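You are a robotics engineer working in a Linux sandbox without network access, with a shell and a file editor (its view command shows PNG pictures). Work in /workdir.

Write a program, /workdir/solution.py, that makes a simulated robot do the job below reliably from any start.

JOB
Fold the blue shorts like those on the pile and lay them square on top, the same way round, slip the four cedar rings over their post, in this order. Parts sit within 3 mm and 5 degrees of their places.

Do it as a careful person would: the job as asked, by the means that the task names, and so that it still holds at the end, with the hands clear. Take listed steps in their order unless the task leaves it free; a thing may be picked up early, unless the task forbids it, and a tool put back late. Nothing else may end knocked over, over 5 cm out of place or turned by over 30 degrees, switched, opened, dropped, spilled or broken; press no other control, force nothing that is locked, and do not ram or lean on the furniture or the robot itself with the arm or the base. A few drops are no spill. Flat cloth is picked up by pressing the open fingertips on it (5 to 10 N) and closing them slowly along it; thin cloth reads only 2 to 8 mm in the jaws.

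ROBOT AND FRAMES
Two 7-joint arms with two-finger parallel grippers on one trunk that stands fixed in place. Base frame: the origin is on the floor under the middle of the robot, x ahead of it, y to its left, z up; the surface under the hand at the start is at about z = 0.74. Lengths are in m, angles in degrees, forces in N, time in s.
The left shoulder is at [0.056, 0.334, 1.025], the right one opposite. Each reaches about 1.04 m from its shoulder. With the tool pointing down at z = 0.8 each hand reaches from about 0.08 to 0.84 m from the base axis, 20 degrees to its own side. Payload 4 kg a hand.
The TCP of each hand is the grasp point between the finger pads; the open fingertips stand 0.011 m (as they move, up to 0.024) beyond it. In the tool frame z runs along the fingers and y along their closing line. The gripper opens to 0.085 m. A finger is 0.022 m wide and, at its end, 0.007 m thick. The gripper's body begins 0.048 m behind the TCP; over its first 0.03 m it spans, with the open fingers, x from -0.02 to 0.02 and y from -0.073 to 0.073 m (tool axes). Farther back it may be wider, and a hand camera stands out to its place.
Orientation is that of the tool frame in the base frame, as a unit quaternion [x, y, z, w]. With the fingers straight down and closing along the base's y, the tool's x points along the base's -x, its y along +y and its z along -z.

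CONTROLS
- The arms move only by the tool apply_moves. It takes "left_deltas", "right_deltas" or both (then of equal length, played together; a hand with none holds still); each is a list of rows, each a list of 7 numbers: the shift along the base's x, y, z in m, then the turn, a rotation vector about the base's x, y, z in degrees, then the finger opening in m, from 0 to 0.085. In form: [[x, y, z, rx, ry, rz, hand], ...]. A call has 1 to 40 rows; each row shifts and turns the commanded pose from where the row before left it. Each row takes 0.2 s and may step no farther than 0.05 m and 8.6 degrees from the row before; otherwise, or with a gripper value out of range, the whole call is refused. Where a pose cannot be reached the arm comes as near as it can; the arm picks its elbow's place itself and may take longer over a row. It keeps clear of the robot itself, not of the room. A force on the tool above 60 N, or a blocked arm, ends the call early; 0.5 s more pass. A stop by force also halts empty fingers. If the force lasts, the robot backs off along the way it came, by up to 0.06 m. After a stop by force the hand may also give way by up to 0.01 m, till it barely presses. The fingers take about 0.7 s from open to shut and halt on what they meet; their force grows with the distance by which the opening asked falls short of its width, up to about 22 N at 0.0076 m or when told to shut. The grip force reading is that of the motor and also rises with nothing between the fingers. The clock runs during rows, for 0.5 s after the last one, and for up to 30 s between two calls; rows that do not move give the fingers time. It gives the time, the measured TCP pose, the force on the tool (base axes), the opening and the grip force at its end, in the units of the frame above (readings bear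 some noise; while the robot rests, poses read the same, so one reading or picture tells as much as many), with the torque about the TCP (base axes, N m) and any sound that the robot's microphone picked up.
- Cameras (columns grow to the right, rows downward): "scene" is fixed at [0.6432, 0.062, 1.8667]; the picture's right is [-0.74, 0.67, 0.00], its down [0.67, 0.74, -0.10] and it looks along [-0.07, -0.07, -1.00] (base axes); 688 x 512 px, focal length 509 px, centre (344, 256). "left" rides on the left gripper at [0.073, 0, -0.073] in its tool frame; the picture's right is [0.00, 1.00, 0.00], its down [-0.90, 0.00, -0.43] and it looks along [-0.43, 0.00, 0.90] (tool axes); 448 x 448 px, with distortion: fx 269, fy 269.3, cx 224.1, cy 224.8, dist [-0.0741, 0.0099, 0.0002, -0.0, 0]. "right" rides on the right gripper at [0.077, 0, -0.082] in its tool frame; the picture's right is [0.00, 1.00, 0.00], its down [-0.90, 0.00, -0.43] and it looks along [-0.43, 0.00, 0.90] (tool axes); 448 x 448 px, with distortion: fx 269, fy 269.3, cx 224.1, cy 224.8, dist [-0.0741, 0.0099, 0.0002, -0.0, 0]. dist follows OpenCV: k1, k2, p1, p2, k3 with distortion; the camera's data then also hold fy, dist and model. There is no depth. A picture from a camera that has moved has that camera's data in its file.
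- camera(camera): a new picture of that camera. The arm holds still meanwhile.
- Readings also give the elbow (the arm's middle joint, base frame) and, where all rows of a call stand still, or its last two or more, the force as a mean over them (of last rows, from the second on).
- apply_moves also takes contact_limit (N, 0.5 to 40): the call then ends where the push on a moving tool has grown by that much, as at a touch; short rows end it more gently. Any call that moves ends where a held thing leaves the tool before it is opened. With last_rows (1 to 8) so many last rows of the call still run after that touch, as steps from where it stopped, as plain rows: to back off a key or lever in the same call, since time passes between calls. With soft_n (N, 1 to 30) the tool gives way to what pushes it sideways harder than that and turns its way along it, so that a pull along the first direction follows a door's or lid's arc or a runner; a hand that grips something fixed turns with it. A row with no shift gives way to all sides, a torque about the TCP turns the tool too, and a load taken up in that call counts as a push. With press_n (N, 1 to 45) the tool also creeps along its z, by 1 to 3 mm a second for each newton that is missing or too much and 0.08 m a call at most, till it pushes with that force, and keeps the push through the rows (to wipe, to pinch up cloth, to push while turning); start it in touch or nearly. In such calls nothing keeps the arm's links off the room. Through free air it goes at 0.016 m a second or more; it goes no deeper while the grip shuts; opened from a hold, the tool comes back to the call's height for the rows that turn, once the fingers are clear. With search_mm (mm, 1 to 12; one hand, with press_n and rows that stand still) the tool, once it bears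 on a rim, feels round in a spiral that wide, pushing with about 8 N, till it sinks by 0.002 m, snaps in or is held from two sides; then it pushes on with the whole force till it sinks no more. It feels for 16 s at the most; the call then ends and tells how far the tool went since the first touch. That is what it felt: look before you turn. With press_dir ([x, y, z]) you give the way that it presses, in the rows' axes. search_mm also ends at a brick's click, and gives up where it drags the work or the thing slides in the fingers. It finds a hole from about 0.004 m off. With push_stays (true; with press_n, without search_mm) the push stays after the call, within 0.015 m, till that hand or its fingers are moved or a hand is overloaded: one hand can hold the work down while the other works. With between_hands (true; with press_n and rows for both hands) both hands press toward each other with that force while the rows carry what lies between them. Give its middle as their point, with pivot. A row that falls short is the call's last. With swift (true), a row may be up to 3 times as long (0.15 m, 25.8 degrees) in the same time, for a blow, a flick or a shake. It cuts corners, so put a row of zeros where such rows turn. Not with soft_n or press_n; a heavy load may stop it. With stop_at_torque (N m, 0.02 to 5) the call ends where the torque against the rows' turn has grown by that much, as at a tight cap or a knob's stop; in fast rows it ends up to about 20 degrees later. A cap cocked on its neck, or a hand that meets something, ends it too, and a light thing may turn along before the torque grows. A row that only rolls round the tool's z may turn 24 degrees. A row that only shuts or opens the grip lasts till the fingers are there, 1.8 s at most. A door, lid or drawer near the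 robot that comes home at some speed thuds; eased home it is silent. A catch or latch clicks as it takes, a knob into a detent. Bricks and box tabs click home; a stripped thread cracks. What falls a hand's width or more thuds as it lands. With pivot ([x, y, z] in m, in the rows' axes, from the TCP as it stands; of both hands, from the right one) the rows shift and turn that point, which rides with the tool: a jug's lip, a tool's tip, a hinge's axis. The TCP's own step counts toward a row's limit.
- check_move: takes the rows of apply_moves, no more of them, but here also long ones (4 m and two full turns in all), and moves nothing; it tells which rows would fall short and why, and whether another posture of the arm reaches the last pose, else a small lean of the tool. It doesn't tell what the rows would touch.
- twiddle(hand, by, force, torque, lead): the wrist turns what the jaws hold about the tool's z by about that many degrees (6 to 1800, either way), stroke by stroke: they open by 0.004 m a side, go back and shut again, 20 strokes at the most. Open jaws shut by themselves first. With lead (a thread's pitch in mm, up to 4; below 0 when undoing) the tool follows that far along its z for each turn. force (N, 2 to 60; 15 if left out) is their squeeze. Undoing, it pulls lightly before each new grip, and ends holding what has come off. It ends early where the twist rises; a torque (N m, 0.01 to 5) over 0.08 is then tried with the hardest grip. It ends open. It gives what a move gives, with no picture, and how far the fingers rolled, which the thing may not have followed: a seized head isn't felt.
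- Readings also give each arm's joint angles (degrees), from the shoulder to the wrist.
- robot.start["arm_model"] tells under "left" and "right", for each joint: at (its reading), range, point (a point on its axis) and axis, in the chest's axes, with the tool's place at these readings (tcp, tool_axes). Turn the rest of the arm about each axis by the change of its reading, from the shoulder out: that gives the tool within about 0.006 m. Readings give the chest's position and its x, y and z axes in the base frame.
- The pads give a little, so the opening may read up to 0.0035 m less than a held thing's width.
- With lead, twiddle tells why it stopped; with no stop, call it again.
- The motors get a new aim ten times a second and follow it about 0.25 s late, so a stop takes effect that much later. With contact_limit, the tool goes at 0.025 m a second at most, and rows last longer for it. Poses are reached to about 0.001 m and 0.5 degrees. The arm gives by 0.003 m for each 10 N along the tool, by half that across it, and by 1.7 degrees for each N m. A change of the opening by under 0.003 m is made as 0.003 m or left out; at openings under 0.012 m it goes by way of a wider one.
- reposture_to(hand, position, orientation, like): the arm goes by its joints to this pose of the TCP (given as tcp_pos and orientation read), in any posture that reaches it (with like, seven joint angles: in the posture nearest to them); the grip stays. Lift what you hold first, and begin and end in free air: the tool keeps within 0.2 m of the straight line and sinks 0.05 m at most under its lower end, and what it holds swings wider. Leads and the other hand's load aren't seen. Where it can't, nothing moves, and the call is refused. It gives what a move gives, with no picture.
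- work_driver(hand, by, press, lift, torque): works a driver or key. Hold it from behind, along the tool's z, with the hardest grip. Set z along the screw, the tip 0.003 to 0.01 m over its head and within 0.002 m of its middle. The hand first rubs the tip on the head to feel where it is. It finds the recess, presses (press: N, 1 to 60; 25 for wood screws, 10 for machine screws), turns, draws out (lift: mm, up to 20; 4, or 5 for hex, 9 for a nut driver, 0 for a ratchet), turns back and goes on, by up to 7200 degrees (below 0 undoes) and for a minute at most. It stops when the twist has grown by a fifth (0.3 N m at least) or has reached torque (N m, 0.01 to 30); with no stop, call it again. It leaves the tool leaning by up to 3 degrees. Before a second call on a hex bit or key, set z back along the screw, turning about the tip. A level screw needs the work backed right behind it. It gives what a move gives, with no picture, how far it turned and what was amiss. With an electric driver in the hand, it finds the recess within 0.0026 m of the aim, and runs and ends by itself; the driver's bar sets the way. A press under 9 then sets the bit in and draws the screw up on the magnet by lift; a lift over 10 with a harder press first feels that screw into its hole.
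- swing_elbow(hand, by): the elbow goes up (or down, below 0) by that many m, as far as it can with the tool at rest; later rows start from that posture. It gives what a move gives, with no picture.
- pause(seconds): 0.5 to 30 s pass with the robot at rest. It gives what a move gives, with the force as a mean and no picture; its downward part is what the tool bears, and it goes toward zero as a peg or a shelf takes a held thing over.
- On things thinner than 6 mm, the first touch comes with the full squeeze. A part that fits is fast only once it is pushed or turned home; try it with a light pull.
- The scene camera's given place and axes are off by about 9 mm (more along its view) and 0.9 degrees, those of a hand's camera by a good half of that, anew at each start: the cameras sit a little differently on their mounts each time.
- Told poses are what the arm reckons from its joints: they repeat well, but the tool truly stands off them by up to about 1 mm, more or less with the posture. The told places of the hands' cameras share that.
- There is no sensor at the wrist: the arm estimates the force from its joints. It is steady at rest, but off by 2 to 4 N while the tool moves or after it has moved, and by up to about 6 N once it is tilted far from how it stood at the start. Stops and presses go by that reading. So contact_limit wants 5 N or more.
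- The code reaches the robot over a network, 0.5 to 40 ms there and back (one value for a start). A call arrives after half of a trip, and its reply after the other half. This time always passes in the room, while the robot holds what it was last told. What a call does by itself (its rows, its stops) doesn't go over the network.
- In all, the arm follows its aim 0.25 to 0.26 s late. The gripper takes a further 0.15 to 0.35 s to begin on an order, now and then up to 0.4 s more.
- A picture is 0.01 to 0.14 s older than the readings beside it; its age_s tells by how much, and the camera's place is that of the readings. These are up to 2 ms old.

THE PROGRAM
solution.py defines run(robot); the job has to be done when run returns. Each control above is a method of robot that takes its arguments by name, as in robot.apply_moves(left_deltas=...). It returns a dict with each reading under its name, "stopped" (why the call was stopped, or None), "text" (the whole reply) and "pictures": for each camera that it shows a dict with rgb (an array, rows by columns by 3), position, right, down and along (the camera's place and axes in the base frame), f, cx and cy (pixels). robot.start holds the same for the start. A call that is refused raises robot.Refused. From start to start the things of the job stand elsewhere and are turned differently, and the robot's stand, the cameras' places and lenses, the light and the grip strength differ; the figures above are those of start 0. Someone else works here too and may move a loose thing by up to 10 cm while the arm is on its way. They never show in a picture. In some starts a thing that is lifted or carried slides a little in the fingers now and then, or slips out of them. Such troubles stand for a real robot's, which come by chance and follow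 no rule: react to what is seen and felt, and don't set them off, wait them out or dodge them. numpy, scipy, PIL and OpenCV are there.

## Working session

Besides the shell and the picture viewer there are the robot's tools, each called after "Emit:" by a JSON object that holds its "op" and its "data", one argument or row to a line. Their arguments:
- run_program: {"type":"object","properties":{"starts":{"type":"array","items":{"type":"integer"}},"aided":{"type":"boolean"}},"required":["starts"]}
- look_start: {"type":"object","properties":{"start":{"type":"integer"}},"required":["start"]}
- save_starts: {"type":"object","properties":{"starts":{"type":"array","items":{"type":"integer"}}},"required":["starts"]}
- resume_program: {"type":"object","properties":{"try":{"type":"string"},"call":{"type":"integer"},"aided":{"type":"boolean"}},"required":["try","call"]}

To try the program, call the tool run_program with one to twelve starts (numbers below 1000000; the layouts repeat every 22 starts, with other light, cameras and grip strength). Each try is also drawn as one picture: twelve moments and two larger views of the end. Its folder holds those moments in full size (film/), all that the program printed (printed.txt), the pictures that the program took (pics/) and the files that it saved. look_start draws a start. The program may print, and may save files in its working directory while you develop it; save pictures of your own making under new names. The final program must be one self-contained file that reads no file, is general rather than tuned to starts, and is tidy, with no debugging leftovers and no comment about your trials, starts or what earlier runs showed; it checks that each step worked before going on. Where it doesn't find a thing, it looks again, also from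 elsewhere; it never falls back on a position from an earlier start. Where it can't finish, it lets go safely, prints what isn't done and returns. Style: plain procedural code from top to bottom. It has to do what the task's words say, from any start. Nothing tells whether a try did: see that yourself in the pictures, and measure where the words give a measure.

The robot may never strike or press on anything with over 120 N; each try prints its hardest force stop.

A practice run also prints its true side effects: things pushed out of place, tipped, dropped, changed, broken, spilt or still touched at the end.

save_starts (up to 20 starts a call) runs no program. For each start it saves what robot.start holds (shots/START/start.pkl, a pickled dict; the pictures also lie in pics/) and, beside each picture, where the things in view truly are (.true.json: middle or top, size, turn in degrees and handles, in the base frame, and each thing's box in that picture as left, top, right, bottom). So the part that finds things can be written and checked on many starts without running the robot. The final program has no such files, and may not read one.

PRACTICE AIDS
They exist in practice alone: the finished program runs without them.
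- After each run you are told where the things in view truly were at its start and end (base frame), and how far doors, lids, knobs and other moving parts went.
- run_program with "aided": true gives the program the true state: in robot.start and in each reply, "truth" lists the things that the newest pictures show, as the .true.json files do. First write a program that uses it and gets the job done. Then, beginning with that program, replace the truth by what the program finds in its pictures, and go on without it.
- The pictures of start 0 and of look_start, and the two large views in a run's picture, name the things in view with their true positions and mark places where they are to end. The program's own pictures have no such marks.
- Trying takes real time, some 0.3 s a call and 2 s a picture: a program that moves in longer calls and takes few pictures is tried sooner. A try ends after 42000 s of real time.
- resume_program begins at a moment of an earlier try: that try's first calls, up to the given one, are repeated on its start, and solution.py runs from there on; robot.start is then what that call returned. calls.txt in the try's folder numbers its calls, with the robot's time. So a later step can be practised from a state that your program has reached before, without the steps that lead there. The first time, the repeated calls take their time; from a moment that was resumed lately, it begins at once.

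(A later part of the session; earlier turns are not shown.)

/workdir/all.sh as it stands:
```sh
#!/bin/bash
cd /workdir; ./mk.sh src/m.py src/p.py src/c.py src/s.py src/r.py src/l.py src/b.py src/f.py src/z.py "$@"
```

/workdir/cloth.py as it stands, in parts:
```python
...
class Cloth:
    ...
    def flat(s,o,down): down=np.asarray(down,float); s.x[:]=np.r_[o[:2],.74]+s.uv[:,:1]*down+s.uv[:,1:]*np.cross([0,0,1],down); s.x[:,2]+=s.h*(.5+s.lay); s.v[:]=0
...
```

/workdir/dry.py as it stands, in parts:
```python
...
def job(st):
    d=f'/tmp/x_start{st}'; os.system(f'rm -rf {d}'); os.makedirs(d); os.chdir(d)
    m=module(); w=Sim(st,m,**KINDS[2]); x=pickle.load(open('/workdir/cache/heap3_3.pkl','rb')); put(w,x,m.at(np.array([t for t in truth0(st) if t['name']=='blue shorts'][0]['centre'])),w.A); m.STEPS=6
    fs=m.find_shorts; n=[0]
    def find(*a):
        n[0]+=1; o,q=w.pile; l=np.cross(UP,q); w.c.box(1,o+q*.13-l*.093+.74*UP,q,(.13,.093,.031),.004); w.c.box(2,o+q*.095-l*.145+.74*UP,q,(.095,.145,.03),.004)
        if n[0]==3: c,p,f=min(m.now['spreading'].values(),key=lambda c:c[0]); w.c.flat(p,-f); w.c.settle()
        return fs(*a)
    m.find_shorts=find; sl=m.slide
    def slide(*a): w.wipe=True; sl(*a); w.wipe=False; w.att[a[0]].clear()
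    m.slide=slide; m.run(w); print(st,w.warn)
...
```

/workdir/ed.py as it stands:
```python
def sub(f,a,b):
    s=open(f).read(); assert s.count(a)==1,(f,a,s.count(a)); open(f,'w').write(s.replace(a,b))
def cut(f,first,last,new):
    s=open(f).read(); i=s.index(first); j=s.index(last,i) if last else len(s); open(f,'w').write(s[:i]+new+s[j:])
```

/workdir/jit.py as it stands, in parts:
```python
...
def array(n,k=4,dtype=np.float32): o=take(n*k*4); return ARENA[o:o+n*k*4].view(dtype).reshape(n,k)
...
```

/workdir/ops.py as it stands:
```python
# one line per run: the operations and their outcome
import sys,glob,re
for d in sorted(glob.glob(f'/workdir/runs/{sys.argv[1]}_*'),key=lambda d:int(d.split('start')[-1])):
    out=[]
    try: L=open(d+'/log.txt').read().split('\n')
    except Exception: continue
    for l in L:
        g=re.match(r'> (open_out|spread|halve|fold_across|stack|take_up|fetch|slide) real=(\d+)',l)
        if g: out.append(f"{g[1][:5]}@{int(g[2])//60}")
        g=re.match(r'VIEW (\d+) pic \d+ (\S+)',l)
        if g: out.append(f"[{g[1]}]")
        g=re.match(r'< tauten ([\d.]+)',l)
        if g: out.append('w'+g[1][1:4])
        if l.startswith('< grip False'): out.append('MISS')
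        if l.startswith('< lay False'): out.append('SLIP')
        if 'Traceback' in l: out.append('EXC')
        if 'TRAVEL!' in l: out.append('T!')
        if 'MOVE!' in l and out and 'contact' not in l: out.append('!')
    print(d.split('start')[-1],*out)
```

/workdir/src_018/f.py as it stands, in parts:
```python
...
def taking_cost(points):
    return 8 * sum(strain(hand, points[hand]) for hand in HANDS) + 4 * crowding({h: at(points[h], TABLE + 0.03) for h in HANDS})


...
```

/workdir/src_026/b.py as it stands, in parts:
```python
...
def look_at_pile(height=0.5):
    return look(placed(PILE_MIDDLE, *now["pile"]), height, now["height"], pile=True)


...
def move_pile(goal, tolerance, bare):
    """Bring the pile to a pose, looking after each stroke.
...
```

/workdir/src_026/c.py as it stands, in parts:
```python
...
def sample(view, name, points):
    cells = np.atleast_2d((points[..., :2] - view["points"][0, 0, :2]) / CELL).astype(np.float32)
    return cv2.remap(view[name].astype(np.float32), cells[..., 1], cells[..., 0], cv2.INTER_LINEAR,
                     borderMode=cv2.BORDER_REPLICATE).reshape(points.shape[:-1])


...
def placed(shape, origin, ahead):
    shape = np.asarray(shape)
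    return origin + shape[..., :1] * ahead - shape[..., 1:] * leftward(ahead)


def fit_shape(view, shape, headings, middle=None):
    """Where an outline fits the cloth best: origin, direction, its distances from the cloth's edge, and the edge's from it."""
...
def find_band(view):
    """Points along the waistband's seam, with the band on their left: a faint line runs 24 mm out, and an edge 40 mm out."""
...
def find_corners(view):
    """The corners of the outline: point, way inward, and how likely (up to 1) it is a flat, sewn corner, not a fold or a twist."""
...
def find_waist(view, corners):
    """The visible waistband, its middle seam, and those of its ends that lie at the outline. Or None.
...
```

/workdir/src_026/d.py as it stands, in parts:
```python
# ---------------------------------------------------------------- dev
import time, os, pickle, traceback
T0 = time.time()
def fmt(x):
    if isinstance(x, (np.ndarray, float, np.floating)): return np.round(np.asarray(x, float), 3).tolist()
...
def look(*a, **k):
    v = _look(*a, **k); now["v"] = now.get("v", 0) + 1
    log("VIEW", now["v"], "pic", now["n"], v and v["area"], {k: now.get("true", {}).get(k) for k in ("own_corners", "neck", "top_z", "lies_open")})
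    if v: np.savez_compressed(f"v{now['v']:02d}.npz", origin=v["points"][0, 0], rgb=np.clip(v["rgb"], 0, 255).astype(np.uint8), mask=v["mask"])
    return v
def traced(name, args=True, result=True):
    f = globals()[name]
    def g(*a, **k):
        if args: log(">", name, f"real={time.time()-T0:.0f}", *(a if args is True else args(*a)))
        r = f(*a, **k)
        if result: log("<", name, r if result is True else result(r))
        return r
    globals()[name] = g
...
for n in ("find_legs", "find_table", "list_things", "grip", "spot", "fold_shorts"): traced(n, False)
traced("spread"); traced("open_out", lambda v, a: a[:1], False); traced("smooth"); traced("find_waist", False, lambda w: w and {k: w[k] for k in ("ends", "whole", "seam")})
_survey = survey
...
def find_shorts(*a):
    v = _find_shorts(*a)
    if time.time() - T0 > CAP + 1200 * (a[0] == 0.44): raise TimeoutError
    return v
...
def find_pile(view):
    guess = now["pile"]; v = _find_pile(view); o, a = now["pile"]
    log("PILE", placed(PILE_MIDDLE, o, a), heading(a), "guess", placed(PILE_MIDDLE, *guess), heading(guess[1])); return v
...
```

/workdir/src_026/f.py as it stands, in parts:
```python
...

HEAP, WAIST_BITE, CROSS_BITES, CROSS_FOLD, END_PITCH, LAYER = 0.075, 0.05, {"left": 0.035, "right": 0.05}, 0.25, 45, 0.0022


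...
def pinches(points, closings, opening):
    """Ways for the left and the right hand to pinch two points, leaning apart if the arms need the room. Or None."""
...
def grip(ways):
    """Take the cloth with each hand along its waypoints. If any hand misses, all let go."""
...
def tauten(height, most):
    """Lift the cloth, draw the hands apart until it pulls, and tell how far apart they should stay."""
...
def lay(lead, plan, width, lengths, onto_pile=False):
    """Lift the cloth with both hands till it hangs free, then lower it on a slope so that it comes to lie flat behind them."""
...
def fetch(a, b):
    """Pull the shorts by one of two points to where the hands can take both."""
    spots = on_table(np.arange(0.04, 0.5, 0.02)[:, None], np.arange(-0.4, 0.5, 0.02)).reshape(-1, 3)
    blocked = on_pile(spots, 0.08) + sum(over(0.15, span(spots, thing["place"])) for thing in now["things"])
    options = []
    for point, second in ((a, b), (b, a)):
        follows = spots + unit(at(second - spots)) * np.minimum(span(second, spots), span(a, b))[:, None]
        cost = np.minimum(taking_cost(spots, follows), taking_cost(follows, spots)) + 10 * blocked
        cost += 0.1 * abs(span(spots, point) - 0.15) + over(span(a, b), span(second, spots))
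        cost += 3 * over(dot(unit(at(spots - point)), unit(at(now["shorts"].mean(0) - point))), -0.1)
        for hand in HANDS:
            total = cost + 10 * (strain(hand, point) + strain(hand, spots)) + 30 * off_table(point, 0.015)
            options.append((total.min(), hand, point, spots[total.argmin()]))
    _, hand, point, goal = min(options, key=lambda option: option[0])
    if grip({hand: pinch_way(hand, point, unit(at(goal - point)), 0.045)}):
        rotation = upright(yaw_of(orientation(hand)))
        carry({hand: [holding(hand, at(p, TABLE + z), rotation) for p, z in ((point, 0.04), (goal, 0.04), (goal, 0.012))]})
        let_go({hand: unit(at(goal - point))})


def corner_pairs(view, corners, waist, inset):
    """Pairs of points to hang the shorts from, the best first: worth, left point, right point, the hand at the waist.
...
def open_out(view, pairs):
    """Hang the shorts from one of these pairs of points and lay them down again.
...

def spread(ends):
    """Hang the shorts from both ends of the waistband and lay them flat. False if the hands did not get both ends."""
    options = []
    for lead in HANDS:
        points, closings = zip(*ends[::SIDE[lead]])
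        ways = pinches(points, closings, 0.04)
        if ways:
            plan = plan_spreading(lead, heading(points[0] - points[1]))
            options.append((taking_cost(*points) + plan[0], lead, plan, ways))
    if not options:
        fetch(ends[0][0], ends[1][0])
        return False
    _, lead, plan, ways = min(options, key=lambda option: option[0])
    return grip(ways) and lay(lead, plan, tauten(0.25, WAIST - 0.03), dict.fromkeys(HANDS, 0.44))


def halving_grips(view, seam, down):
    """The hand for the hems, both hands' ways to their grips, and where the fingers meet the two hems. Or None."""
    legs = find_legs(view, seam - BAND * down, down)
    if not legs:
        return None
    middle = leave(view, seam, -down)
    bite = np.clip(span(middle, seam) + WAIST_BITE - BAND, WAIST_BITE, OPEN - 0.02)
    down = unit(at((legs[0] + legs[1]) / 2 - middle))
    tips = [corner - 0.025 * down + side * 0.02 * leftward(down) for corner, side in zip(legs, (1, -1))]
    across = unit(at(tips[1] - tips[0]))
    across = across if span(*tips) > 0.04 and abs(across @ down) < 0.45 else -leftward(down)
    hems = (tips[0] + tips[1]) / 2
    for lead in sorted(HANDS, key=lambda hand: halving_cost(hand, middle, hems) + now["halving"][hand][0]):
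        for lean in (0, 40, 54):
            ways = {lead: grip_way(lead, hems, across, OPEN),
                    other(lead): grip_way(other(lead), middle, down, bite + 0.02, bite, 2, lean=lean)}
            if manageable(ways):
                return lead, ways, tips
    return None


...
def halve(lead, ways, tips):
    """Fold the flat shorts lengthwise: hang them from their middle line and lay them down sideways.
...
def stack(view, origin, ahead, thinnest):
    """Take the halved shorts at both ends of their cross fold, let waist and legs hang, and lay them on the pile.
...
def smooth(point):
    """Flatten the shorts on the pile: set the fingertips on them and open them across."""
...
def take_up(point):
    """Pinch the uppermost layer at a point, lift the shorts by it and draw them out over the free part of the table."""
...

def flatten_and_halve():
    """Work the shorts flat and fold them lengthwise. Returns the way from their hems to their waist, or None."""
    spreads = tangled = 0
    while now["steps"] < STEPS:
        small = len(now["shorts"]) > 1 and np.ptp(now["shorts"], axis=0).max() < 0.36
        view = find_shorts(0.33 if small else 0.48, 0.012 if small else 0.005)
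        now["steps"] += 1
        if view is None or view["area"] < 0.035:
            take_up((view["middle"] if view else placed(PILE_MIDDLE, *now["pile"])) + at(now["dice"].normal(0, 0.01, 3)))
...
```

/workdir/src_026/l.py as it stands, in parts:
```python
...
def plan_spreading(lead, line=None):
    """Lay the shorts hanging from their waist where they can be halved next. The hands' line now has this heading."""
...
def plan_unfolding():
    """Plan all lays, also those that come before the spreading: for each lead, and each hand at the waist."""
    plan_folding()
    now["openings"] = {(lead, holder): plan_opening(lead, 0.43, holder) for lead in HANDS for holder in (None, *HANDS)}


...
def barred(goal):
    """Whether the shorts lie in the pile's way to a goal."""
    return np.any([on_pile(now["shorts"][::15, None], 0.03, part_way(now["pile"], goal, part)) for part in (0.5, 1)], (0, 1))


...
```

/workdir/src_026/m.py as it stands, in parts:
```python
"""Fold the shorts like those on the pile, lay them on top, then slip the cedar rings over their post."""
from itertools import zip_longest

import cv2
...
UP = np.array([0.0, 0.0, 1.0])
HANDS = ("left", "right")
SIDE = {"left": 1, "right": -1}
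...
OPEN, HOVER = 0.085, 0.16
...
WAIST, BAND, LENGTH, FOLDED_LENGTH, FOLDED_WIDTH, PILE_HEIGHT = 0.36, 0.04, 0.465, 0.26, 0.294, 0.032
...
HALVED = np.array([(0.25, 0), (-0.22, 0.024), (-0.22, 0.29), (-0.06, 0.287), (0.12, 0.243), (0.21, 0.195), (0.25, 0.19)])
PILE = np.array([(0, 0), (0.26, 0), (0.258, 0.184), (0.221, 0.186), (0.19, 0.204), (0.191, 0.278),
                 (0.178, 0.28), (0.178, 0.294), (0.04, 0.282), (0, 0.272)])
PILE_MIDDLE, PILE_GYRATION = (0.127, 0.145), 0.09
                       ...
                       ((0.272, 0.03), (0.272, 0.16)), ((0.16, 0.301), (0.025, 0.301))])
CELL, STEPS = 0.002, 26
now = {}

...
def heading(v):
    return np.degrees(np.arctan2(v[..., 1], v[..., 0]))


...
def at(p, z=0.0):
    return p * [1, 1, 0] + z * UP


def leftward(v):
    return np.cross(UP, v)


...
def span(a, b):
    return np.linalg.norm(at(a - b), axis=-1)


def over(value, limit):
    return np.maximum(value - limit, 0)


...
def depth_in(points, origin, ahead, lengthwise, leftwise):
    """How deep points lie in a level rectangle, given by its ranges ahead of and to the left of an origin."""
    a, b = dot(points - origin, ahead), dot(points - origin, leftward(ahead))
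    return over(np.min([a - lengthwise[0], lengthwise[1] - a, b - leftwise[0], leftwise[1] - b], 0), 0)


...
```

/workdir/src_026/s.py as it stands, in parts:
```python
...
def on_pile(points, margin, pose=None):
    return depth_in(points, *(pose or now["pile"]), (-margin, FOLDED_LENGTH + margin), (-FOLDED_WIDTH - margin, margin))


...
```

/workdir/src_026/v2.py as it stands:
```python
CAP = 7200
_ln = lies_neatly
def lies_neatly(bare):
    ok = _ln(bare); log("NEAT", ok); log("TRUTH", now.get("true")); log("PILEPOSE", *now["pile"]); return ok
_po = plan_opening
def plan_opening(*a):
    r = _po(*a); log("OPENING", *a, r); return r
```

```bash
cd /workdir; cat > e1.py <<'EOF'
from ed import *
f='src/f.py'
sub('src/m.py','from itertools import zip_longest\n','import time\nfrom itertools import zip_longest\n')
sub('src/m.py','CELL, STEPS = 0.002, 26\n','CELL = 0.002\n')
sub(f,'''HEAP, WAIST_BITE, CROSS_BITES, CROSS_FOLD, END_PITCH, LAYER = 0.075, 0.05, {"left": 0.035, "right": 0.05}, 0.25, 45, 0.0022
''','''HEAP, WAIST_BITE, CROSS_BITES, CROSS_FOLD, END_PITCH, LAYER = 0.075, 0.062, {"left": 0.04, "right": 0.063}, 0.25, 45, 0.0022
MOST_STEPS, MOST_SECONDS = 90, 30000
''')
sub(f,'''        cost = np.minimum(taking_cost(spots, follows), taking_cost(follows, spots)) + 10 * blocked
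''','''        cost = np.minimum(taking_cost(spots, follows), taking_cost(follows, spots)) + 10 * blocked
        cost += 10 * (on_pile((spots + point) / 2, 0.06) + on_pile((spots + now["shorts"].mean(0)) / 2, 0.06))
''')
cut(f,'def spread(ends):','def halving_grips','''def spreading_grips(ends):
    """The hand that leads, the plan for laying down, and both hands' ways to the ends of the waistband. Or None."""
    options = []
    for lead in HANDS:
        points, closings = zip(*ends[::SIDE[lead]])
        ways = pinches(points, closings, 0.04)
        if ways:
            plan = plan_spreading(lead, heading(points[0] - points[1]))
            options.append((taking_cost(*points) + plan[0], lead, plan, ways))
    return min(options, key=lambda option: option[0])[1:] if options else None


def spread(lead, plan, ways):
    """Hang the shorts from both ends of the waistband and lay them flat. False if the hands did not get both ends."""
    return grip(ways) and lay(lead, plan, tauten(0.25, WAIST - 0.03), dict.fromkeys(HANDS, 0.44))


''')
sub(f,'WAIST_BITE, OPEN - 0.02)','WAIST_BITE, OPEN - 0.017)')
sub(f,'down, bite + 0.02, bite, 2, lean=lean)','down, min(bite + 0.02, OPEN), bite, 2, lean=lean)')
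cut(f,'def flatten_and_halve():',None,'''def lateness():
    """How much of the patience for folding is used up, from 0 to 1."""
    return max(now["steps"] / MOST_STEPS, (time.monotonic() - now["began"]) / MOST_SECONDS)


def flatten_and_halve():
    """Work the shorts flat and fold them lengthwise. Returns the way from their hems to their waist, or None."""
    spreads = tangled = stuck = 0
    while lateness() < 1:
        small = len(now["shorts"]) > 1 and np.ptp(now["shorts"], axis=0).max() < 0.36
        view = find_shorts(0.33 if small else 0.48, 0.012 if small else 0.005)
        now["steps"] += 1
        if view is None or view["area"] < 0.035:
            take_up((view["middle"] if view else placed(PILE_MIDDLE, *now["pile"])) + at(now["dice"].normal(0, 0.01, 3)))
            continue
        corners = find_corners(view)
        waist = find_waist(view, corners) if view["area"] > HEAP else None
        grips = waist and waist["seam"] and view["area"] > 0.148 and halving_grips(view, *waist["seam"])
        if grips:
            ahead = halve(*grips)
            if ahead is not None:
                return ahead
            continue
        whole = waist and waist["whole"] and spreads < (6 if view["area"] > 0.18 else 3)
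        ends = waist["ends"] if whole else waist and view["area"] > 0.16 and not spreads and waist["tucked"]
        grips = ends and spreading_grips(ends)
        if grips:
            spreads += 1 if not spread(*grips) else 3 if whole else 2
            continue
        spreads, tangled, stuck = 0, (tangled + 1) * (view["area"] < 0.125), stuck + (view["area"] >= 0.125)
        if waist and stuck > 3:
            corners, waist, stuck = [corner for corner in corners if span(waist["band"], corner[0]).min() > 0.12], None, 0
        pairs = corner_pairs(view, corners, waist, 0.05 if tangled % 5 == 3 else 0.024)
        if pairs and tangled % 5 < 4:
            open_out(view, pairs)
        else:
            take_up(pairs[0][1] if pairs else view["middle"])
        now["tries"] += 1
    return None


def laid_out(points, origin, ahead):
    """Points as distances ahead of and to the right of an origin."""
    return (points - origin) @ np.c_[ahead, -leftward(ahead)]


def halved_neatly(view, origin, ahead):
    """Whether the halved shorts fill their outline, with no layer of the waist sagging out of it."""
    edge = laid_out(view["edge"][::3], origin, ahead)
    inside = np.array([cv2.pointPolygonTest(np.float32(HALVED), tuple(point), True) for point in edge.tolist()])
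    faults = -inside[edge[:, 0] > 0.12].min(initial=0) / 0.02, -inside.min() / 0.03, inside.max() / 0.035
    return max(faults) < 1 + 8 * over(lateness(), 0.7)


def lies_neatly(bare):
    """Whether the shorts on the pile are smooth, show their waistband along its far side, and stick out nowhere."""
    view = look(placed(PILE_MIDDLE, *now["pile"]), 0.5, PILE_HEIGHT + 0.01, pile=True)
    band = find_band(view) if view else None
    if band is None:
        return False
    outline, band = laid_out(view["edge"], *now["pile"]), laid_out(band, *now["pile"])
    now.update(outline=outline, height=PILE_HEIGHT + 0.01)
    beyond = np.minimum(np.c_[-outline, outline - (FOLDED_LENGTH, FOLDED_WIDTH)].max(1), sample(bare, "distance", view["edge"]))
    slopes = np.hypot(*np.gradient(cv2.GaussianBlur(view["shade"], (0, 0), 1.5)))
    creases = slopes[depth_in(view["points"], *now["pile"], (0.03, 0.2), (-0.19, -0.05)) > 0].mean()
    return max(beyond.max() / 0.013, creases / 0.02, abs(band[:, 0].mean() + BAND - FOLDED_LENGTH) / 0.02) < 1 + over(lateness(), 0.35)


def fold_and_stack(ahead):
    """Put the halved shorts on the pile and judge them there. What is not neat is opened out again while there is time."""
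    now["steps"] += 1
    for thinnest in (0.0035, 0.003, 0):
        view = find_shorts(0.44, 0.008)
        if view is None:
            return False
        origin, ahead, *_ = fit_shape(view, HALVED, [heading(ahead)])
        if not halved_neatly(view, origin, ahead):
            waist, hem = placed([(0.215, 0.14), (-0.185, 0.235)], origin, ahead)
            if view["area"] < 0.14 and (sample(view, "distance", np.array([waist, hem])) < -0.02).all():
                open_out(view, [(0, waist, hem, "left"), (0, hem, waist, "right")])
            return False
        bare = look_at_pile()
        find_pile(bare)
        laid = stack(view, origin, ahead, thinnest) if bare else None
        if laid is not None:
            for spot in ((0.04, 0.215), (0.04, 0.07)) if laid else ():
                smooth(placed(spot, *now["pile"]))
            neat = lies_neatly(bare) and laid
            if neat or lateness() > 0.88:
                now["shorts"] = np.zeros((0, 3))
            else:
                now.update(outline=PILE, height=PILE_HEIGHT - 0.004)
                take_up(placed((FOLDED_LENGTH - 0.035, 0.15), *now["pile"]))
            return neat
    return False


def fold_shorts():
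    """Work the shorts from a heap to the pile. Each step is judged by the next look, and a bad one is undone."""
    now.update(began=time.monotonic(), steps=0, tries=0, released=[UP], dice=np.random.default_rng(0))
    plan_unfolding()
    for attempt in range(4):
        view = find_shorts(0.33, 0.012) if barred(now["berth"]) else None
        pairs = view and barred(now["berth"]) and corner_pairs(view, find_corners(view), None, 0.024)
        if pairs:
            open_out(view, pairs)
            now["tries"] += 1
    move_pile(now["berth"], 0.025, True)
    now["berth"] = now["pile"]
    plan_unfolding()
    while len(now["shorts"]) and lateness() < 1:
        ahead = flatten_and_halve()
        if ahead is not None and fold_and_stack(ahead):
            return True
    return False
''')
sub('dry.py','m.STEPS=6','m.MOST_STEPS=8')
sub('src/d.py','traced("spread");','traced("spread", lambda l, p, w: (l, p)); traced("halved_neatly", False);')
EOF
python e1.py; ./all.sh src/d.py src/v2.py; cat mk.sh; export OMP_NUM_THREADS=1; time python dry.py 0 13; grep -n -E "Traceback|Error|NEAT|halved_neatly|^> (spread|open_out|halve|stack|take_up|fetch)" /tmp/x_start0/log.txt /tmp/x_start13/log.txt | cut -c1-150
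```

```text
#!/bin/bash
cat "$@" > /workdir/solution.py
Not done: the shorts do not lie folded on the pile.
13 {'reach:': 0.008}
/tmp/x_start0/log.txt:98:> open_out real=90 [0.372, [0.467, 0.103, 0.745], [0.847, 0.02, 0.745], None]
/tmp/x_start0/log.txt:114:> spread real=97 left [0.234, [0.838, -0.003, 0.74], [0.5, -0.866, 0.0]]
/tmp/x_start0/log.txt:130:> halve real=104 right <ways> [[0.812, -0.141, 0.745], [0.671, -0.202, 0.745]]
/tmp/x_start0/log.txt:155:< halved_neatly False
/tmp/x_start0/log.txt:156:> open_out real=111 [0, [0.839, 0.134, 0.74], [0.554, -0.162, 0.74], 'left']
/tmp/x_start0/log.txt:171:> open_out real=119 [0.554, [0.705, 0.536, 0.745], [0.758, 0.11, 0.745], 'left']
/tmp/x_start0/log.txt:186:> open_out real=126 [0.394, [0.603, 0.548, 0.745], [0.836, 0.173, 0.745], None]
/tmp/x_start0/log.txt:202:> spread real=134 left [0.241, [0.838, -0.003, 0.74], [0.5, -0.866, 0.0]]
/tmp/x_start0/log.txt:218:> spread real=141 left [0.157, [0.838, -0.003, 0.74], [0.5, -0.866, 0.0]]
/tmp/x_start13/log.txt:120:> open_out real=62 [0.363, [0.357, 0.473, 0.745], [0.685, 0.686, 0.745], None]
/tmp/x_start13/log.txt:136:> open_out real=69 [0.505, [0.855, 0.485, 0.745], [0.553, 0.307, 0.745], 'right']
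/tmp/x_start13/log.txt:152:> halve real=77 left <ways> [[0.391, 0.65, 0.745], [0.511, 0.741, 0.745]]
/tmp/x_start13/log.txt:177:< halved_neatly True
/tmp/x_start13/log.txt:181:> stack real=84 <view> [0.678, 0.565, 0.74] [0.248, -0.969, -0.0] 0.004
/tmp/x_start13/log.txt:203:NEAT False
/tmp/x_start13/log.txt:206:> take_up real=91 [0.935, 0.131, 0.74]
/tmp/x_start13/log.txt:214:> open_out real=97 [1.433, [0.721, 0.538, 0.745], [0.49, 0.35, 0.745], None]
/tmp/x_start13/log.txt:220:> open_out real=99 [1.452, [0.436, 0.425, 0.752], [0.719, 0.558, 0.752], None]
/tmp/x_start13/log.txt:234:> open_out real=106 [1.315, [0.534, 0.803, 0.745], [0.362, 0.545, 0.745], None]
/tmp/x_start13/log.txt:248:> take_up real=114 [0.441, 0.85, 0.745]
real	2m34.310s
user	4m33.438s
sys	0m3.287s
```

Emit:
{"op": "run_program", "data": {
  "starts": [5012,5013,5014,5015,5016,5017,5018,5019,5020,5021,5022,5023],
  "aided": true
}}

```text
start 5012: the program ran to its end; ended at 608 s after 264 calls; force stops 0; side effects: none; picture: runs/027_start5012/film.png
truly, at the start (base frame, m): blue shorts middle [0.666, -0.055, 0.766], its own corners (two of the hem, then the upper outer ends) [[0.679, 0.024, 0.741], [0.719, -0.148, 0.741], [0.659, -0.046, 0.761], [0.687, -0.031, 0.768]], the middle of its top edge [0.693, 0.022, 0.764], 21% lying open; ring post middle [0.608, 0.124, 0.782], turned -167.0 degrees; cedar ring middle [0.617, 0.387, 0.747], turned 166.0 degrees; cedar ring middle [0.497, 0.033, 0.747], turned 57.0 degrees; cedar ring middle [0.535, -0.269, 0.747], turned -165.0 degrees; cedar ring middle [0.512, -0.655, 0.747], turned 3.0 degrees
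truly, at the end (base frame, m): blue shorts middle [0.778, -0.525, 0.783], its own corners (two of the hem, then the upper outer ends) [[0.907, -0.585, 0.784], [0.885, -0.632, 0.782], [0.938, -0.535, 0.788], [0.922, -0.494, 0.773]], the middle of its top edge [0.885, -0.376, 0.788], 30% lying open; ring post middle [0.61, 0.127, 0.782], turned -168.0 degrees; cedar ring middle [0.61, 0.128, 0.808], turned 55.0 degrees; cedar ring middle [0.611, 0.127, 0.793], turned -131.0 degrees

start 5013: the program ran to its end; ended at 1024 s after 451 calls; force stops 0; side effects: none; picture: runs/027_start5013/film.png
truly, at the start (base frame, m): blue shorts middle [0.67, -0.098, 0.766], its own corners (two of the hem, then the upper outer ends) [[0.691, -0.02, 0.741], [0.714, -0.195, 0.741], [0.664, -0.088, 0.761], [0.693, -0.076, 0.768]], the middle of its top edge [0.705, -0.024, 0.764], 21% lying open; ring post middle [0.536, 0.29, 0.782], turned 96.0 degrees; cedar ring middle [0.615, 0.15, 0.747], turned -29.0 degrees; cedar ring middle [0.72, 0.356, 0.747], turned -98.0 degrees; cedar ring middle [0.555, -0.345, 0.747], turned -166.0 degrees; cedar ring middle [0.581, -0.59, 0.747], turned 66.0 degrees
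truly, at the end (base frame, m): blue shorts middle [0.716, 0.112, 0.753], its own corners (two of the hem, then the upper outer ends) [[0.499, 0.299, 0.746], [0.605, 0.129, 0.764], [0.921, -0.024, 0.757], [0.926, 0.19, 0.755]], the middle of its top edge [0.92, 0.015, 0.744], 54% lying open; ring post middle [0.549, 0.614, 0.782], turned 131.0 degrees; cedar ring middle [0.548, 0.614, 0.763], turned 13.0 degrees; cedar ring middle [0.549, 0.614, 0.778], turned -73.0 degrees; cedar ring middle [0.548, 0.614, 0.808], turned -27.0 degrees; cedar ring middle [0.549, 0.613, 0.793], turned -69.0 degrees
Not done: the shorts do not lie folded on the pile.
Not done: the post is not back in its place.

start 5014: the program ran to its end; ended at 1028 s after 452 calls; force stops 0; side effects: none; picture: runs/027_start5014/film.png
truly, at the start (base frame, m): blue shorts middle [0.595, -0.546, 0.766], its own corners (two of the hem, then the upper outer ends) [[0.67, -0.514, 0.741], [0.546, -0.64, 0.741], [0.6, -0.535, 0.761], [0.627, -0.55, 0.768]], the middle of its top edge [0.675, -0.527, 0.764], 21% lying open; ring post middle [0.926, -0.315, 0.782], turned -23.0 degrees; cedar ring middle [0.708, -0.173, 0.747], turned -179.0 degrees; cedar ring middle [0.768, -0.435, 0.747], turned -169.0 degrees; cedar ring middle [0.32, -0.523, 0.747], turned 12.0 degrees; cedar ring middle [0.145, -0.681, 0.747], turned 107.0 degrees; folded shorts middle [0.405, -0.814, 0.764], turned -135.0 degrees; folded shorts middle [0.399, -0.808, 0.748], turned -138.0 degrees
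truly, at the end (base frame, m): blue shorts middle [0.686, -0.393, 0.748], its own corners (two of the hem, then the upper outer ends) [[1.018, -0.335, 0.742], [0.667, -0.095, 0.744], [0.412, -0.444, 0.747], [0.691, -0.661, 0.749]], the middle of its top edge [0.558, -0.575, 0.741], 71% lying open; ring post middle [0.23, -0.985, 0.782], turned -100.0 degrees; cedar ring middle [0.23, -0.985, 0.778], turned 90.0 degrees; cedar ring middle [0.23, -0.985, 0.763], turned 115.0 degrees; cedar ring middle [0.23, -0.985, 0.793], turned -30.0 degrees; cedar ring middle [0.23, -0.986, 0.808], turned 109.0 degrees; folded shorts middle [0.408, -0.821, 0.764], turned -135.0 degrees; folded shorts middle [0.396, -0.82, 0.748], turned -131.0 degrees
Not done: the shorts do not lie folded on the pile.
Not done: the post is not back in its place.

start 5015: the program ran to its end; ended at 1034 s after 444 calls; force stops 0; side effects: none; picture: runs/027_start5015/film.png
truly, at the start (base frame, m): blue shorts middle [0.672, 0.078, 0.766], its own corners (two of the hem, then the upper outer ends) [[0.707, 0.151, 0.741], [0.698, -0.025, 0.741], [0.669, 0.089, 0.761], [0.699, 0.096, 0.768]], the middle of its top edge [0.719, 0.146, 0.764], 21% lying open; ring post middle [0.575, 0.329, 0.782], turned -21.0 degrees; cedar ring middle [0.711, 0.325, 0.747], turned 113.0 degrees; cedar ring middle [0.677, 0.44, 0.747], turned -46.0 degrees; cedar ring middle [0.463, -0.235, 0.747], turned 173.0 degrees; cedar ring middle [0.464, -0.33, 0.747], turned 139.0 degrees
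truly, at the end (base frame, m): blue shorts middle [0.704, 0.219, 0.758], its own corners (two of the hem, then the upper outer ends) [[0.683, 0.279, 0.741], [0.609, 0.296, 0.747], [0.843, -0.003, 0.741], [0.798, 0.197, 0.744]], the middle of its top edge [0.815, 0.145, 0.741], 37% lying open; ring post middle [0.556, 0.662, 0.782], turned 13.0 degrees; cedar ring middle [0.556, 0.662, 0.763], turned 122.0 degrees; cedar ring middle [0.556, 0.661, 0.778], turned -35.0 degrees; cedar ring middle [0.555, 0.662, 0.793], turned -102.0 degrees; cedar ring middle [0.555, 0.662, 0.808], turned -132.0 degrees
Not done: the shorts do not lie folded on the pile.
Not done: the post is not back in its place.

start 5016: the program ran to its end; ended at 1068 s after 466 calls; force stops 0; side effects: none; picture: runs/027_start5016/film.png
truly, at the start (base frame, m): blue shorts middle [0.654, -0.004, 0.766], its own corners (two of the hem, then the upper outer ends) [[0.682, 0.072, 0.741], [0.689, -0.104, 0.741], [0.649, 0.007, 0.761], [0.679, 0.017, 0.768]], the middle of its top edge [0.695, 0.068, 0.764], 21% lying open; ring post middle [0.663, 0.256, 0.782], turned 16.0 degrees; cedar ring middle [0.472, 0.262, 0.747], turned 90.0 degrees; cedar ring middle [0.787, 0.353, 0.747], turned 44.0 degrees; cedar ring middle [0.578, -0.149, 0.747], turned -119.0 degrees; cedar ring middle [0.522, -0.428, 0.747], turned 6.0 degrees
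truly, at the end (base frame, m): 
Not done: the shorts do not lie folded on the pile.
Not done: the post is not back in its place.
Not done: not all four rings are on the post.

start 5017: the program ran to its end; ended at 752 s after 332 calls; force stops 0; side effects: cedar ring2 on the floor; picture: runs/027_start5017/film.png
truly, at the start (base frame, m): blue shorts middle [0.724, -0.12, 0.766], its own corners (two of the hem, then the upper outer ends) [[0.748, -0.043, 0.741], [0.764, -0.219, 0.741], [0.718, -0.11, 0.761], [0.748, -0.099, 0.768]], the middle of its top edge [0.761, -0.047, 0.764], 21% lying open; ring post middle [0.564, 0.245, 0.782], turned -19.0 degrees; cedar ring middle [0.664, 0.211, 0.747], turned 34.0 degrees; cedar ring middle [0.658, 0.096, 0.747], turned -125.0 degrees; cedar ring middle [0.53, -0.667, 0.747], turned -39.0 degrees; cedar ring middle [0.583, -0.314, 0.747], turned 82.0 degrees
truly, at the end (base frame, m): 
Not done: not all four rings are on the post.

start 5018: the program ran to its end; ended at 979 s after 422 calls; force stops 0; side effects: none; picture: runs/027_start5018/film.png
truly, at the start (base frame, m): blue shorts middle [0.514, 0.619, 0.766], its own corners (two of the hem, then the upper outer ends) [[0.484, 0.693, 0.741], [0.607, 0.568, 0.741], [0.503, 0.623, 0.761], [0.519, 0.651, 0.768]], the middle of its top edge [0.497, 0.699, 0.764], 21% lying open; ring post middle [0.364, 0.749, 0.782], turned -136.0 degrees; cedar ring middle [0.288, 0.811, 0.747], turned -44.0 degrees; cedar ring middle [0.238, 0.725, 0.747], turned 93.0 degrees; cedar ring middle [0.647, 0.221, 0.747], turned 126.0 degrees; cedar ring middle [0.818, 0.164, 0.747], turned 125.0 degrees
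truly, at the end (base frame, m): blue shorts middle [0.569, 0.631, 0.751], its own corners (two of the hem, then the upper outer ends) [[0.831, 0.681, 0.741], [0.592, 0.88, 0.742], [0.339, 0.51, 0.741], [0.598, 0.383, 0.75]], the middle of its top edge [0.481, 0.489, 0.747], 66% lying open; ring post middle [0.171, 0.848, 0.782], turned -112.0 degrees
Not done: the shorts do not lie folded on the pile.
Not done: the post is not back in its place.

start 5019: the program ran to its end; ended at 2117 s after 1099 calls; force stops 0; side effects: none; picture: runs/027_start5019/film.png
truly, at the start (base frame, m): blue shorts middle [0.6, -0.447, 0.766], its own corners (two of the hem, then the upper outer ends) [[0.673, -0.414, 0.741], [0.553, -0.542, 0.741], [0.604, -0.436, 0.761], [0.632, -0.451, 0.768]], the middle of its top edge [0.679, -0.426, 0.764], 21% lying open; ring post middle [0.862, -0.115, 0.782], turned 4.0 degrees; cedar ring middle [0.729, -0.23, 0.747], turned -39.0 degrees; cedar ring middle [0.73, -0.105, 0.747], turned 137.0 degrees; cedar ring middle [0.451, -0.578, 0.747], turned -150.0 degrees; cedar ring middle [0.176, -0.706, 0.747], turned 61.0 degrees; folded shorts middle [0.326, -0.866, 0.764], turned -137.0 degrees; folded shorts middle [0.321, -0.859, 0.748], turned -139.0 degrees
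truly, at the end (base frame, m): blue shorts middle [0.678, -0.251, 0.753], its own corners (two of the hem, then the upper outer ends) [[0.593, -0.49, 0.749], [0.574, -0.494, 0.741], [0.855, -0.139, 0.742], [0.856, -0.117, 0.754]], the middle of its top edge [0.778, -0.02, 0.749], 45% lying open; ring post middle [0.667, -0.786, 0.782], turned -48.0 degrees; cedar ring middle [0.667, -0.786, 0.763], turned -96.0 degrees; cedar ring middle [0.946, 0.096, 0.747], turned 152.0 degrees; cedar ring middle [0.305, -0.913, 0.78], turned -152.0 degrees; cedar ring middle [0.667, -0.786, 0.778], turned 99.0 degrees; folded shorts middle [0.325, -0.865, 0.764], turned -137.0 degrees; folded shorts middle [0.322, -0.86, 0.748], turned -140.0 degrees
Not done: the shorts do not lie folded on the pile.
Not done: the post is not back in its place.
Not done: not all four rings are on the post.

start 5020: the program ran to its end; ended at 1990 s after 1021 calls; force stops 0; side effects: none; picture: runs/027_start5020/film.png
truly, at the start (base frame, m): blue shorts middle [0.639, 0.286, 0.766], its own corners (two of the hem, then the upper outer ends) [[0.674, 0.359, 0.741], [0.666, 0.183, 0.741], [0.636, 0.297, 0.761], [0.666, 0.304, 0.768]], the middle of its top edge [0.686, 0.354, 0.764], 21% lying open; ring post middle [0.54, 0.729, 0.782], turned 155.0 degrees; cedar ring middle [0.563, 0.83, 0.747], turned -40.0 degrees; cedar ring middle [0.58, 0.619, 0.747], turned -13.0 degrees; cedar ring middle [0.467, -0.061, 0.747], turned 76.0 degrees; cedar ring middle [0.515, -0.199, 0.747], turned 95.0 degrees
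truly, at the end (base frame, m): blue shorts middle [0.706, -0.057, 0.783], its own corners (two of the hem, then the upper outer ends) [[0.809, -0.192, 0.78], [0.799, -0.193, 0.774], [0.851, -0.09, 0.796], [0.84, -0.091, 0.777]], the middle of its top edge [0.836, 0.074, 0.788], 29% lying open; ring post middle [0.595, 0.76, 0.782], turned 167.0 degrees; cedar ring middle [0.529, 0.738, 0.747], turned 4.0 degrees; cedar ring middle [0.594, 0.76, 0.778], turned 144.0 degrees; cedar ring middle [0.526, 0.642, 0.761], turned -56.0 degrees
Not done: not all four rings are on the post.

start 5021: the program ran to its end; ended at 881 s after 386 calls; force stops 0; side effects: none; picture: runs/027_start5021/film.png
truly, at the start (base frame, m): blue shorts middle [0.677, 0.055, 0.766], its own corners (two of the hem, then the upper outer ends) [[0.681, 0.136, 0.741], [0.74, -0.03, 0.741], [0.669, 0.064, 0.761], [0.695, 0.082, 0.768]], the middle of its top edge [0.695, 0.135, 0.764], 21% lying open; ring post middle [0.538, 0.497, 0.782], turned 131.0 degrees; cedar ring middle [0.809, 0.419, 0.747], turned 111.0 degrees; cedar ring middle [0.673, 0.409, 0.747], turned 98.0 degrees; cedar ring middle [0.525, -0.426, 0.747], turned 10.0 degrees; cedar ring middle [0.558, -0.198, 0.747], turned 30.0 degrees
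truly, at the end (base frame, m): blue shorts middle [0.673, 0.067, 0.751], its own corners (two of the hem, then the upper outer ends) [[0.562, 0.128, 0.753], [0.884, 0.349, 0.747], [0.887, -0.09, 0.756], [0.638, -0.092, 0.741]], the middle of its top edge [0.755, -0.007, 0.745], 58% lying open; ring post middle [0.63, 0.473, 0.782], turned 134.0 degrees; cedar ring middle [0.631, 0.474, 0.778], turned 120.0 degrees; cedar ring middle [0.63, 0.474, 0.763], turned 102.0 degrees; cedar ring middle [0.631, 0.473, 0.808], turned 94.0 degrees; cedar ring middle [0.631, 0.474, 0.793], turned 86.0 degrees
Not done: the shorts do not lie folded on the pile.

start 5022: the program ran to its end; ended at 1132 s after 489 calls; force stops 0; side effects: none; picture: runs/027_start5022/film.png
truly, at the start (base frame, m): blue shorts middle [0.664, 0.093, 0.766], its own corners (two of the hem, then the upper outer ends) [[0.668, 0.174, 0.741], [0.727, 0.008, 0.741], [0.656, 0.102, 0.761], [0.682, 0.12, 0.768]], the middle of its top edge [0.682, 0.173, 0.764], 21% lying open; ring post middle [0.758, 0.305, 0.782], turned 8.0 degrees; cedar ring middle [0.488, 0.447, 0.747], turned 158.0 degrees; cedar ring middle [0.607, 0.474, 0.747], turned -147.0 degrees; cedar ring middle [0.562, -0.209, 0.747], turned 166.0 degrees; cedar ring middle [0.55, -0.277, 0.747], turned 87.0 degrees
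truly, at the end (base frame, m): blue shorts middle [0.627, 0.087, 0.761], its own corners (two of the hem, then the upper outer ends) [[0.699, -0.137, 0.755], [0.752, -0.093, 0.752], [0.598, 0.274, 0.742], [0.586, 0.294, 0.776]], the middle of its top edge [0.533, 0.213, 0.741], 31% lying open; ring post middle [0.76, 0.306, 0.782], turned 8.0 degrees; cedar ring middle [0.76, 0.307, 0.778], turned 140.0 degrees; cedar ring middle [0.759, 0.306, 0.763], turned -169.0 degrees; cedar ring middle [0.76, 0.306, 0.793], turned -163.0 degrees; cedar ring middle [0.759, 0.307, 0.808], turned 117.0 degrees
Not done: the shorts do not lie folded on the pile.

start 5023: the program ran to its end; ended at 934 s after 411 calls; force stops 0; side effects: none; picture: runs/027_start5023/film.png
truly, at the start (base frame, m): blue shorts middle [0.505, 0.635, 0.766], its own corners (two of the hem, then the upper outer ends) [[0.471, 0.709, 0.741], [0.601, 0.589, 0.741], [0.494, 0.64, 0.761], [0.508, 0.668, 0.768]], the middle of its top edge [0.483, 0.715, 0.764], 21% lying open; ring post middle [0.126, 0.746, 0.782], turned -104.0 degrees; cedar ring middle [0.249, 0.66, 0.747], turned -2.0 degrees; cedar ring middle [0.274, 0.776, 0.747], turned -45.0 degrees; cedar ring middle [0.54, 0.373, 0.747], turned -67.0 degrees; cedar ring middle [0.585, 0.211, 0.747], turned -70.0 degrees
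truly, at the end (base frame, m): blue shorts middle [0.55, 0.63, 0.75], its own corners (two of the hem, then the upper outer ends) [[0.386, 0.432, 0.741], [0.666, 0.495, 0.742], [0.745, 0.788, 0.752], [0.4, 0.88, 0.75]], the middle of its top edge [0.575, 0.835, 0.742], 64% lying open; ring post middle [0.127, 0.749, 0.782], turned -104.0 degrees; cedar ring middle [0.127, 0.75, 0.793], turned -24.0 degrees; cedar ring middle [0.127, 0.749, 0.763], turned -21.0 degrees; cedar ring middle [0.127, 0.75, 0.778], turned 6.0 degrees; cedar ring middle [0.128, 0.75, 0.808], turned 36.0 degrees
Not done: the shorts do not lie folded on the pile.
```

```bash
cd /workdir; export OMP_NUM_THREADS=1; ls runs | grep 027; python ops.py 027 | cut -c1-400; python nv.py 027; python sc.py 027
```

```text
027_start5012
027_start5013
027_start5014
027_start5015
027_start5016
027_start5017
027_start5018
027_start5019
027_start5020
027_start5021
027_start5022
027_start5023
5012 [1] [2] ! [3] [4] open_@15 ! w.43 [5] sprea@29 w.32 [6] halve@36 slide@36 slide@37 ! w.43 [7] [8] stack@45 ! ! [9] [10] [11] !
5013 [1] [2] ! ! [3] [4] open_@16 ! w.43 [5] sprea@31 ! w.28 [6] halve@38 slide@38 slide@39 ! w.39 [7] [8] open_@46 ! w.45 [9] sprea@57 ! w.26 [10] open_@66 w.46 [11] open_@73 ! w.43 [12] sprea@80 ! w.25 [13] open_@89 ! w.40 [14] open_@97 ! w.38 [15] open_@105 ! w.46 [16] open_@112 w.47 [17] [18] [19] [20] ! !
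5014 [1] [2] [3] open_@13 ! w.44 ! ! [4] ! ! [5] [6] [7] [8] sprea@32 ! w.31 [9] sprea@40 w.32 [10] open_@46 ! w.45 [11] open_@57 ! w.46 [12] sprea@65 ! w.30 [13] open_@72 w.47 [14] open_@80 w.47 [15] open_@90 fetch@90 [16] open_@93 fetch@93 [17] sprea@96 ! MISS [18] open_@101 fetch@101 [19] open_@104 w.47 [20] sprea@111 w.32 [21] open_@119 w.47 [22] [23] [24] [25] [26] [27] [28] [29]
5015 T! [1] [2] ! ! [3] [4] [5] open_@16 ! w.46 [6] sprea@29 ! w.31 [7] halve@36 slide@36 slide@37 ! w.43 [8] [9] stack@45 ! ! ! [10] take_@59 ! [11] open_@67 w.47 [12] open_@74 w.46 [13] sprea@83 ! w.26 [14] sprea@90 ! w.26 [15] open_@98 ! w.45 [16] open_@105 ! w.38 [17] sprea@111 ! w.28 [18] halve@118 slide@118 slide@119 ! w.38 [19] [20] stack@125 ! ! [21] take_@133 ! [22] [23] [24]
5016 T! [1] [2] ! ! [3] [4] open_@17 ! w.43 [5] sprea@30 ! w.30 [6] halve@39 slide@39 slide@39 ! w.39 [7] open_@47 w.46 [8] sprea@56 ! w.19 [9] open_@63 ! w.44 [10] open_@70 ! w.44 [11] open_@77 ! w.42 [12] open_@86 ! w.35 [13] sprea@94 ! w.29 [14] halve@103 slide@103 slide@104 ! w.36 SLIP [15] open_@111 w.47 [16] [17] [18] ! !
5017 [1] [2] ! ! [3] ! ! [4] [5] [6] open_@18 ! w.44 [7] sprea@32 ! w.30 [8] halve@40 slide@40 slide@41 ! w.38 [9] [10] stack@52 ! ! [11] [12] [13] [14] ! !
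5018 [1] [2] ! [3] [4] [5] open_@20 ! w.42 [6] sprea@32 ! w.31 [7] open_@42 fetch@42 [8] open_@45 ! w.45 [9] sprea@53 ! w.30 [10] halve@64 slide@64 slide@65 ! w.41 [11] [12] open_@74 ! w.42 SLIP [13] open_@81 ! w.44 [14] open_@90 ! w.42 [15] open_@100 w.47 [16] open_@108 w.47 [17] open_@116 ! w.37 [18] [19] [20] [21] [22] [23]
5019 [1] [2] ! [3] open_@16 ! w.42 ! ! [4] ! [5] ! ! [6] [7] [8] [9] sprea@34 ! w.28 [10] halve@43 slide@43 slide@44 ! w.38 [11] [12] stack@52 ! ! [13] take_@66 ! [14] open_@71 ! w.41 [15] open_@79 ! w.37 [16] open_@89 fetch@89 [17] sprea@92 ! w.27 [18] open_@102 w.47 [19] sprea@109 ! ! w.29 [20] halve@117 slide@117 slide@118 ! w.41 [21] [22] [23] [24] [25] [26] ! ! ! ! ! ! ! ! ! ! ! ! ! ! ! ! ! !
5020 [1] [2] ! ! [3] [4] open_@16 ! w.41 [5] sprea@31 ! w.31 [6] halve@39 slide@39 slide@40 w.43 [7] [8] stack@48 ! ! [9] [10] [11] ! ! ! ! ! ! ! ! ! ! ! ! ! ! ! ! ! ! ! ! ! ! ! ! ! ! ! ! ! ! ! ! ! ! ! ! ! ! ! ! ! ! ! ! ! ! ! ! ! ! ! ! ! ! ! ! ! ! ! ! !
5021 [1] [2] [3] open_@15 w.46 [4] open_@29 ! w.40 [5] halve@35 slide@35 slide@36 ! w.37 [6] [7] open_@45 ! w.21 [8] open_@54 ! w.45 [9] open_@63 ! w.30 [10] sprea@70 ! w.31 [11] halve@77 slide@77 slide@77 ! w.41 [12] open_@87 ! w.42 [13] open_@96 w.40 SLIP [14] open_@104 ! w.46 [15] open_@113 w.46 [16]
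5022 [1] [2] ! ! [3] [4] [5] [6] [7] open_@20 ! w.43 [8] sprea@32 ! w.28 [9] halve@40 slide@40 slide@41 w.43 [10] [11] stack@50 ! SLIP [12] take_@61 ! [13] open_@68 ! w.35 [14] open_@76 w.47 [15] sprea@85 ! w.27 [16] sprea@93 ! w.26 [17] open_@102 ! w.39 [18] sprea@110 ! w.30 [19] halve@119 slide@119 slide@120 ! w.40 [20] [21] stack@126 ! ! [22] take_@135 [23] [24] [25] [26] ! !
5023 [1] [2] ! ! [3] [4] [5] [6] open_@18 ! w.44 [7] sprea@32 w.32 [8] halve@40 slide@40 slide@41 ! w.40 [9] [10] stack@50 ! ! ! [11] take_@66 ! [12] take_@69 ! [13] open_@75 ! w.31 SLIP [14] open_@87 ! w.31 ! [15] open_@95 ! w.40 [16] open_@105 ! w.36 [17] open_@113 ! w.39 [18] [19] [20] [21] [22] [23] [24] [25] [26]
5012/9   T seen n/f/l/r [13 17  2 -1] bare [6 9 6 4] beyond 10 crease 0.013 band -14
5015/10  F seen n/f/l/r [13 15  2 -3] bare [7 6 6 4] beyond 12 crease 0.016 band -21
5015/21  F seen n/f/l/r [ 9 57 59  0] bare [7 6 7 4] beyond 56 crease 0.018 band -18
5017/11  T seen n/f/l/r [ 7 12  5 -1] bare [5 7 5 4] beyond 10 crease 0.010 band -9
5019/13  F seen n/f/l/r [29 13 17 14] bare [ 8 28 20  5] beyond 26 crease 0.019 band -26
5020/9   T seen n/f/l/r [15  6 12  0] bare [ 7 10  8  5] beyond 12 crease 0.013 band -15
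5022/12  F seen n/f/l/r [29 43  5 30] bare [ 7 14  8  3] beyond 43 crease 0.027 band -2
5022/22  F seen n/f/l/r [29 35 48  6] bare [ 7 14  8  3] beyond 42 crease 0.052 band -29
5023/11  F seen n/f/l/r [18 -5 12  0] bare [4 2 6 4] beyond 15 crease 0.017 band -49
027_5012: 7 p90  9 out waist  11 legs  11 in   8 W [207 223 235 274 269] far 251 band 207 NEAT True
027_5013: 7 p90 21 out waist  51 legs  11 in  29 W [222 267 262 265 266] far 237 band 137 > open_out
027_5015: 8 p90  8 out waist   5 legs   8 in  13 W [184 206 222 263 271] far 255 band 198 NEAT False
027_5015:19 p90 17 out waist  17 legs  27 in  20 W [208 231 240 276 297] far 237 band 138 NEAT False
027_5016: 7 p90 19 out waist  25 legs  23 in  21 W [228 240 255 284 289] far 251 band 202 > open_out
027_5017: 9 p90  7 out waist   6 legs   8 in  21 W [198 209 226 272 264] far 248 band 204 NEAT True
027_5018:11 p90 22 out waist  48 legs  27 in  27 W [222 266 277 261 273] far 245 band 192 > open_out
027_5019:11 p90  9 out waist  15 legs   8 in  22 W [204 209 222 268 280] far 265 band 219 NEAT False
027_5019:21 p90 15 out waist   6 legs  56 in  36 W [171 198 222 243 272] far 254 band 216 
027_5020: 7 p90  6 out waist   4 legs   8 in  15 W [181 204 223 266 263] far 254 band 199 NEAT True
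027_5021: 6 p90 26 out waist  24 legs  14 in  38 W [174 257 258 268 231] far 228 band 194 > open_out
027_5021:12 p90 18 out waist  55 legs  20 in  19 W [236 262 251 273 273] far 251 band 211 > open_out
027_5022:10 p90  7 out waist   2 legs  10 in   8 W [193 208 221 274 274] far 252 band 204 NEAT False
027_5022:20 p90 17 out waist  16 legs  17 in  22 W [204 224 240 229 253] far 254 band 207 NEAT False
027_5023: 9 p90  9 out waist   6 legs  15 in  15 W [199 212 231 272 262] far 256 band 201 NEAT False
```

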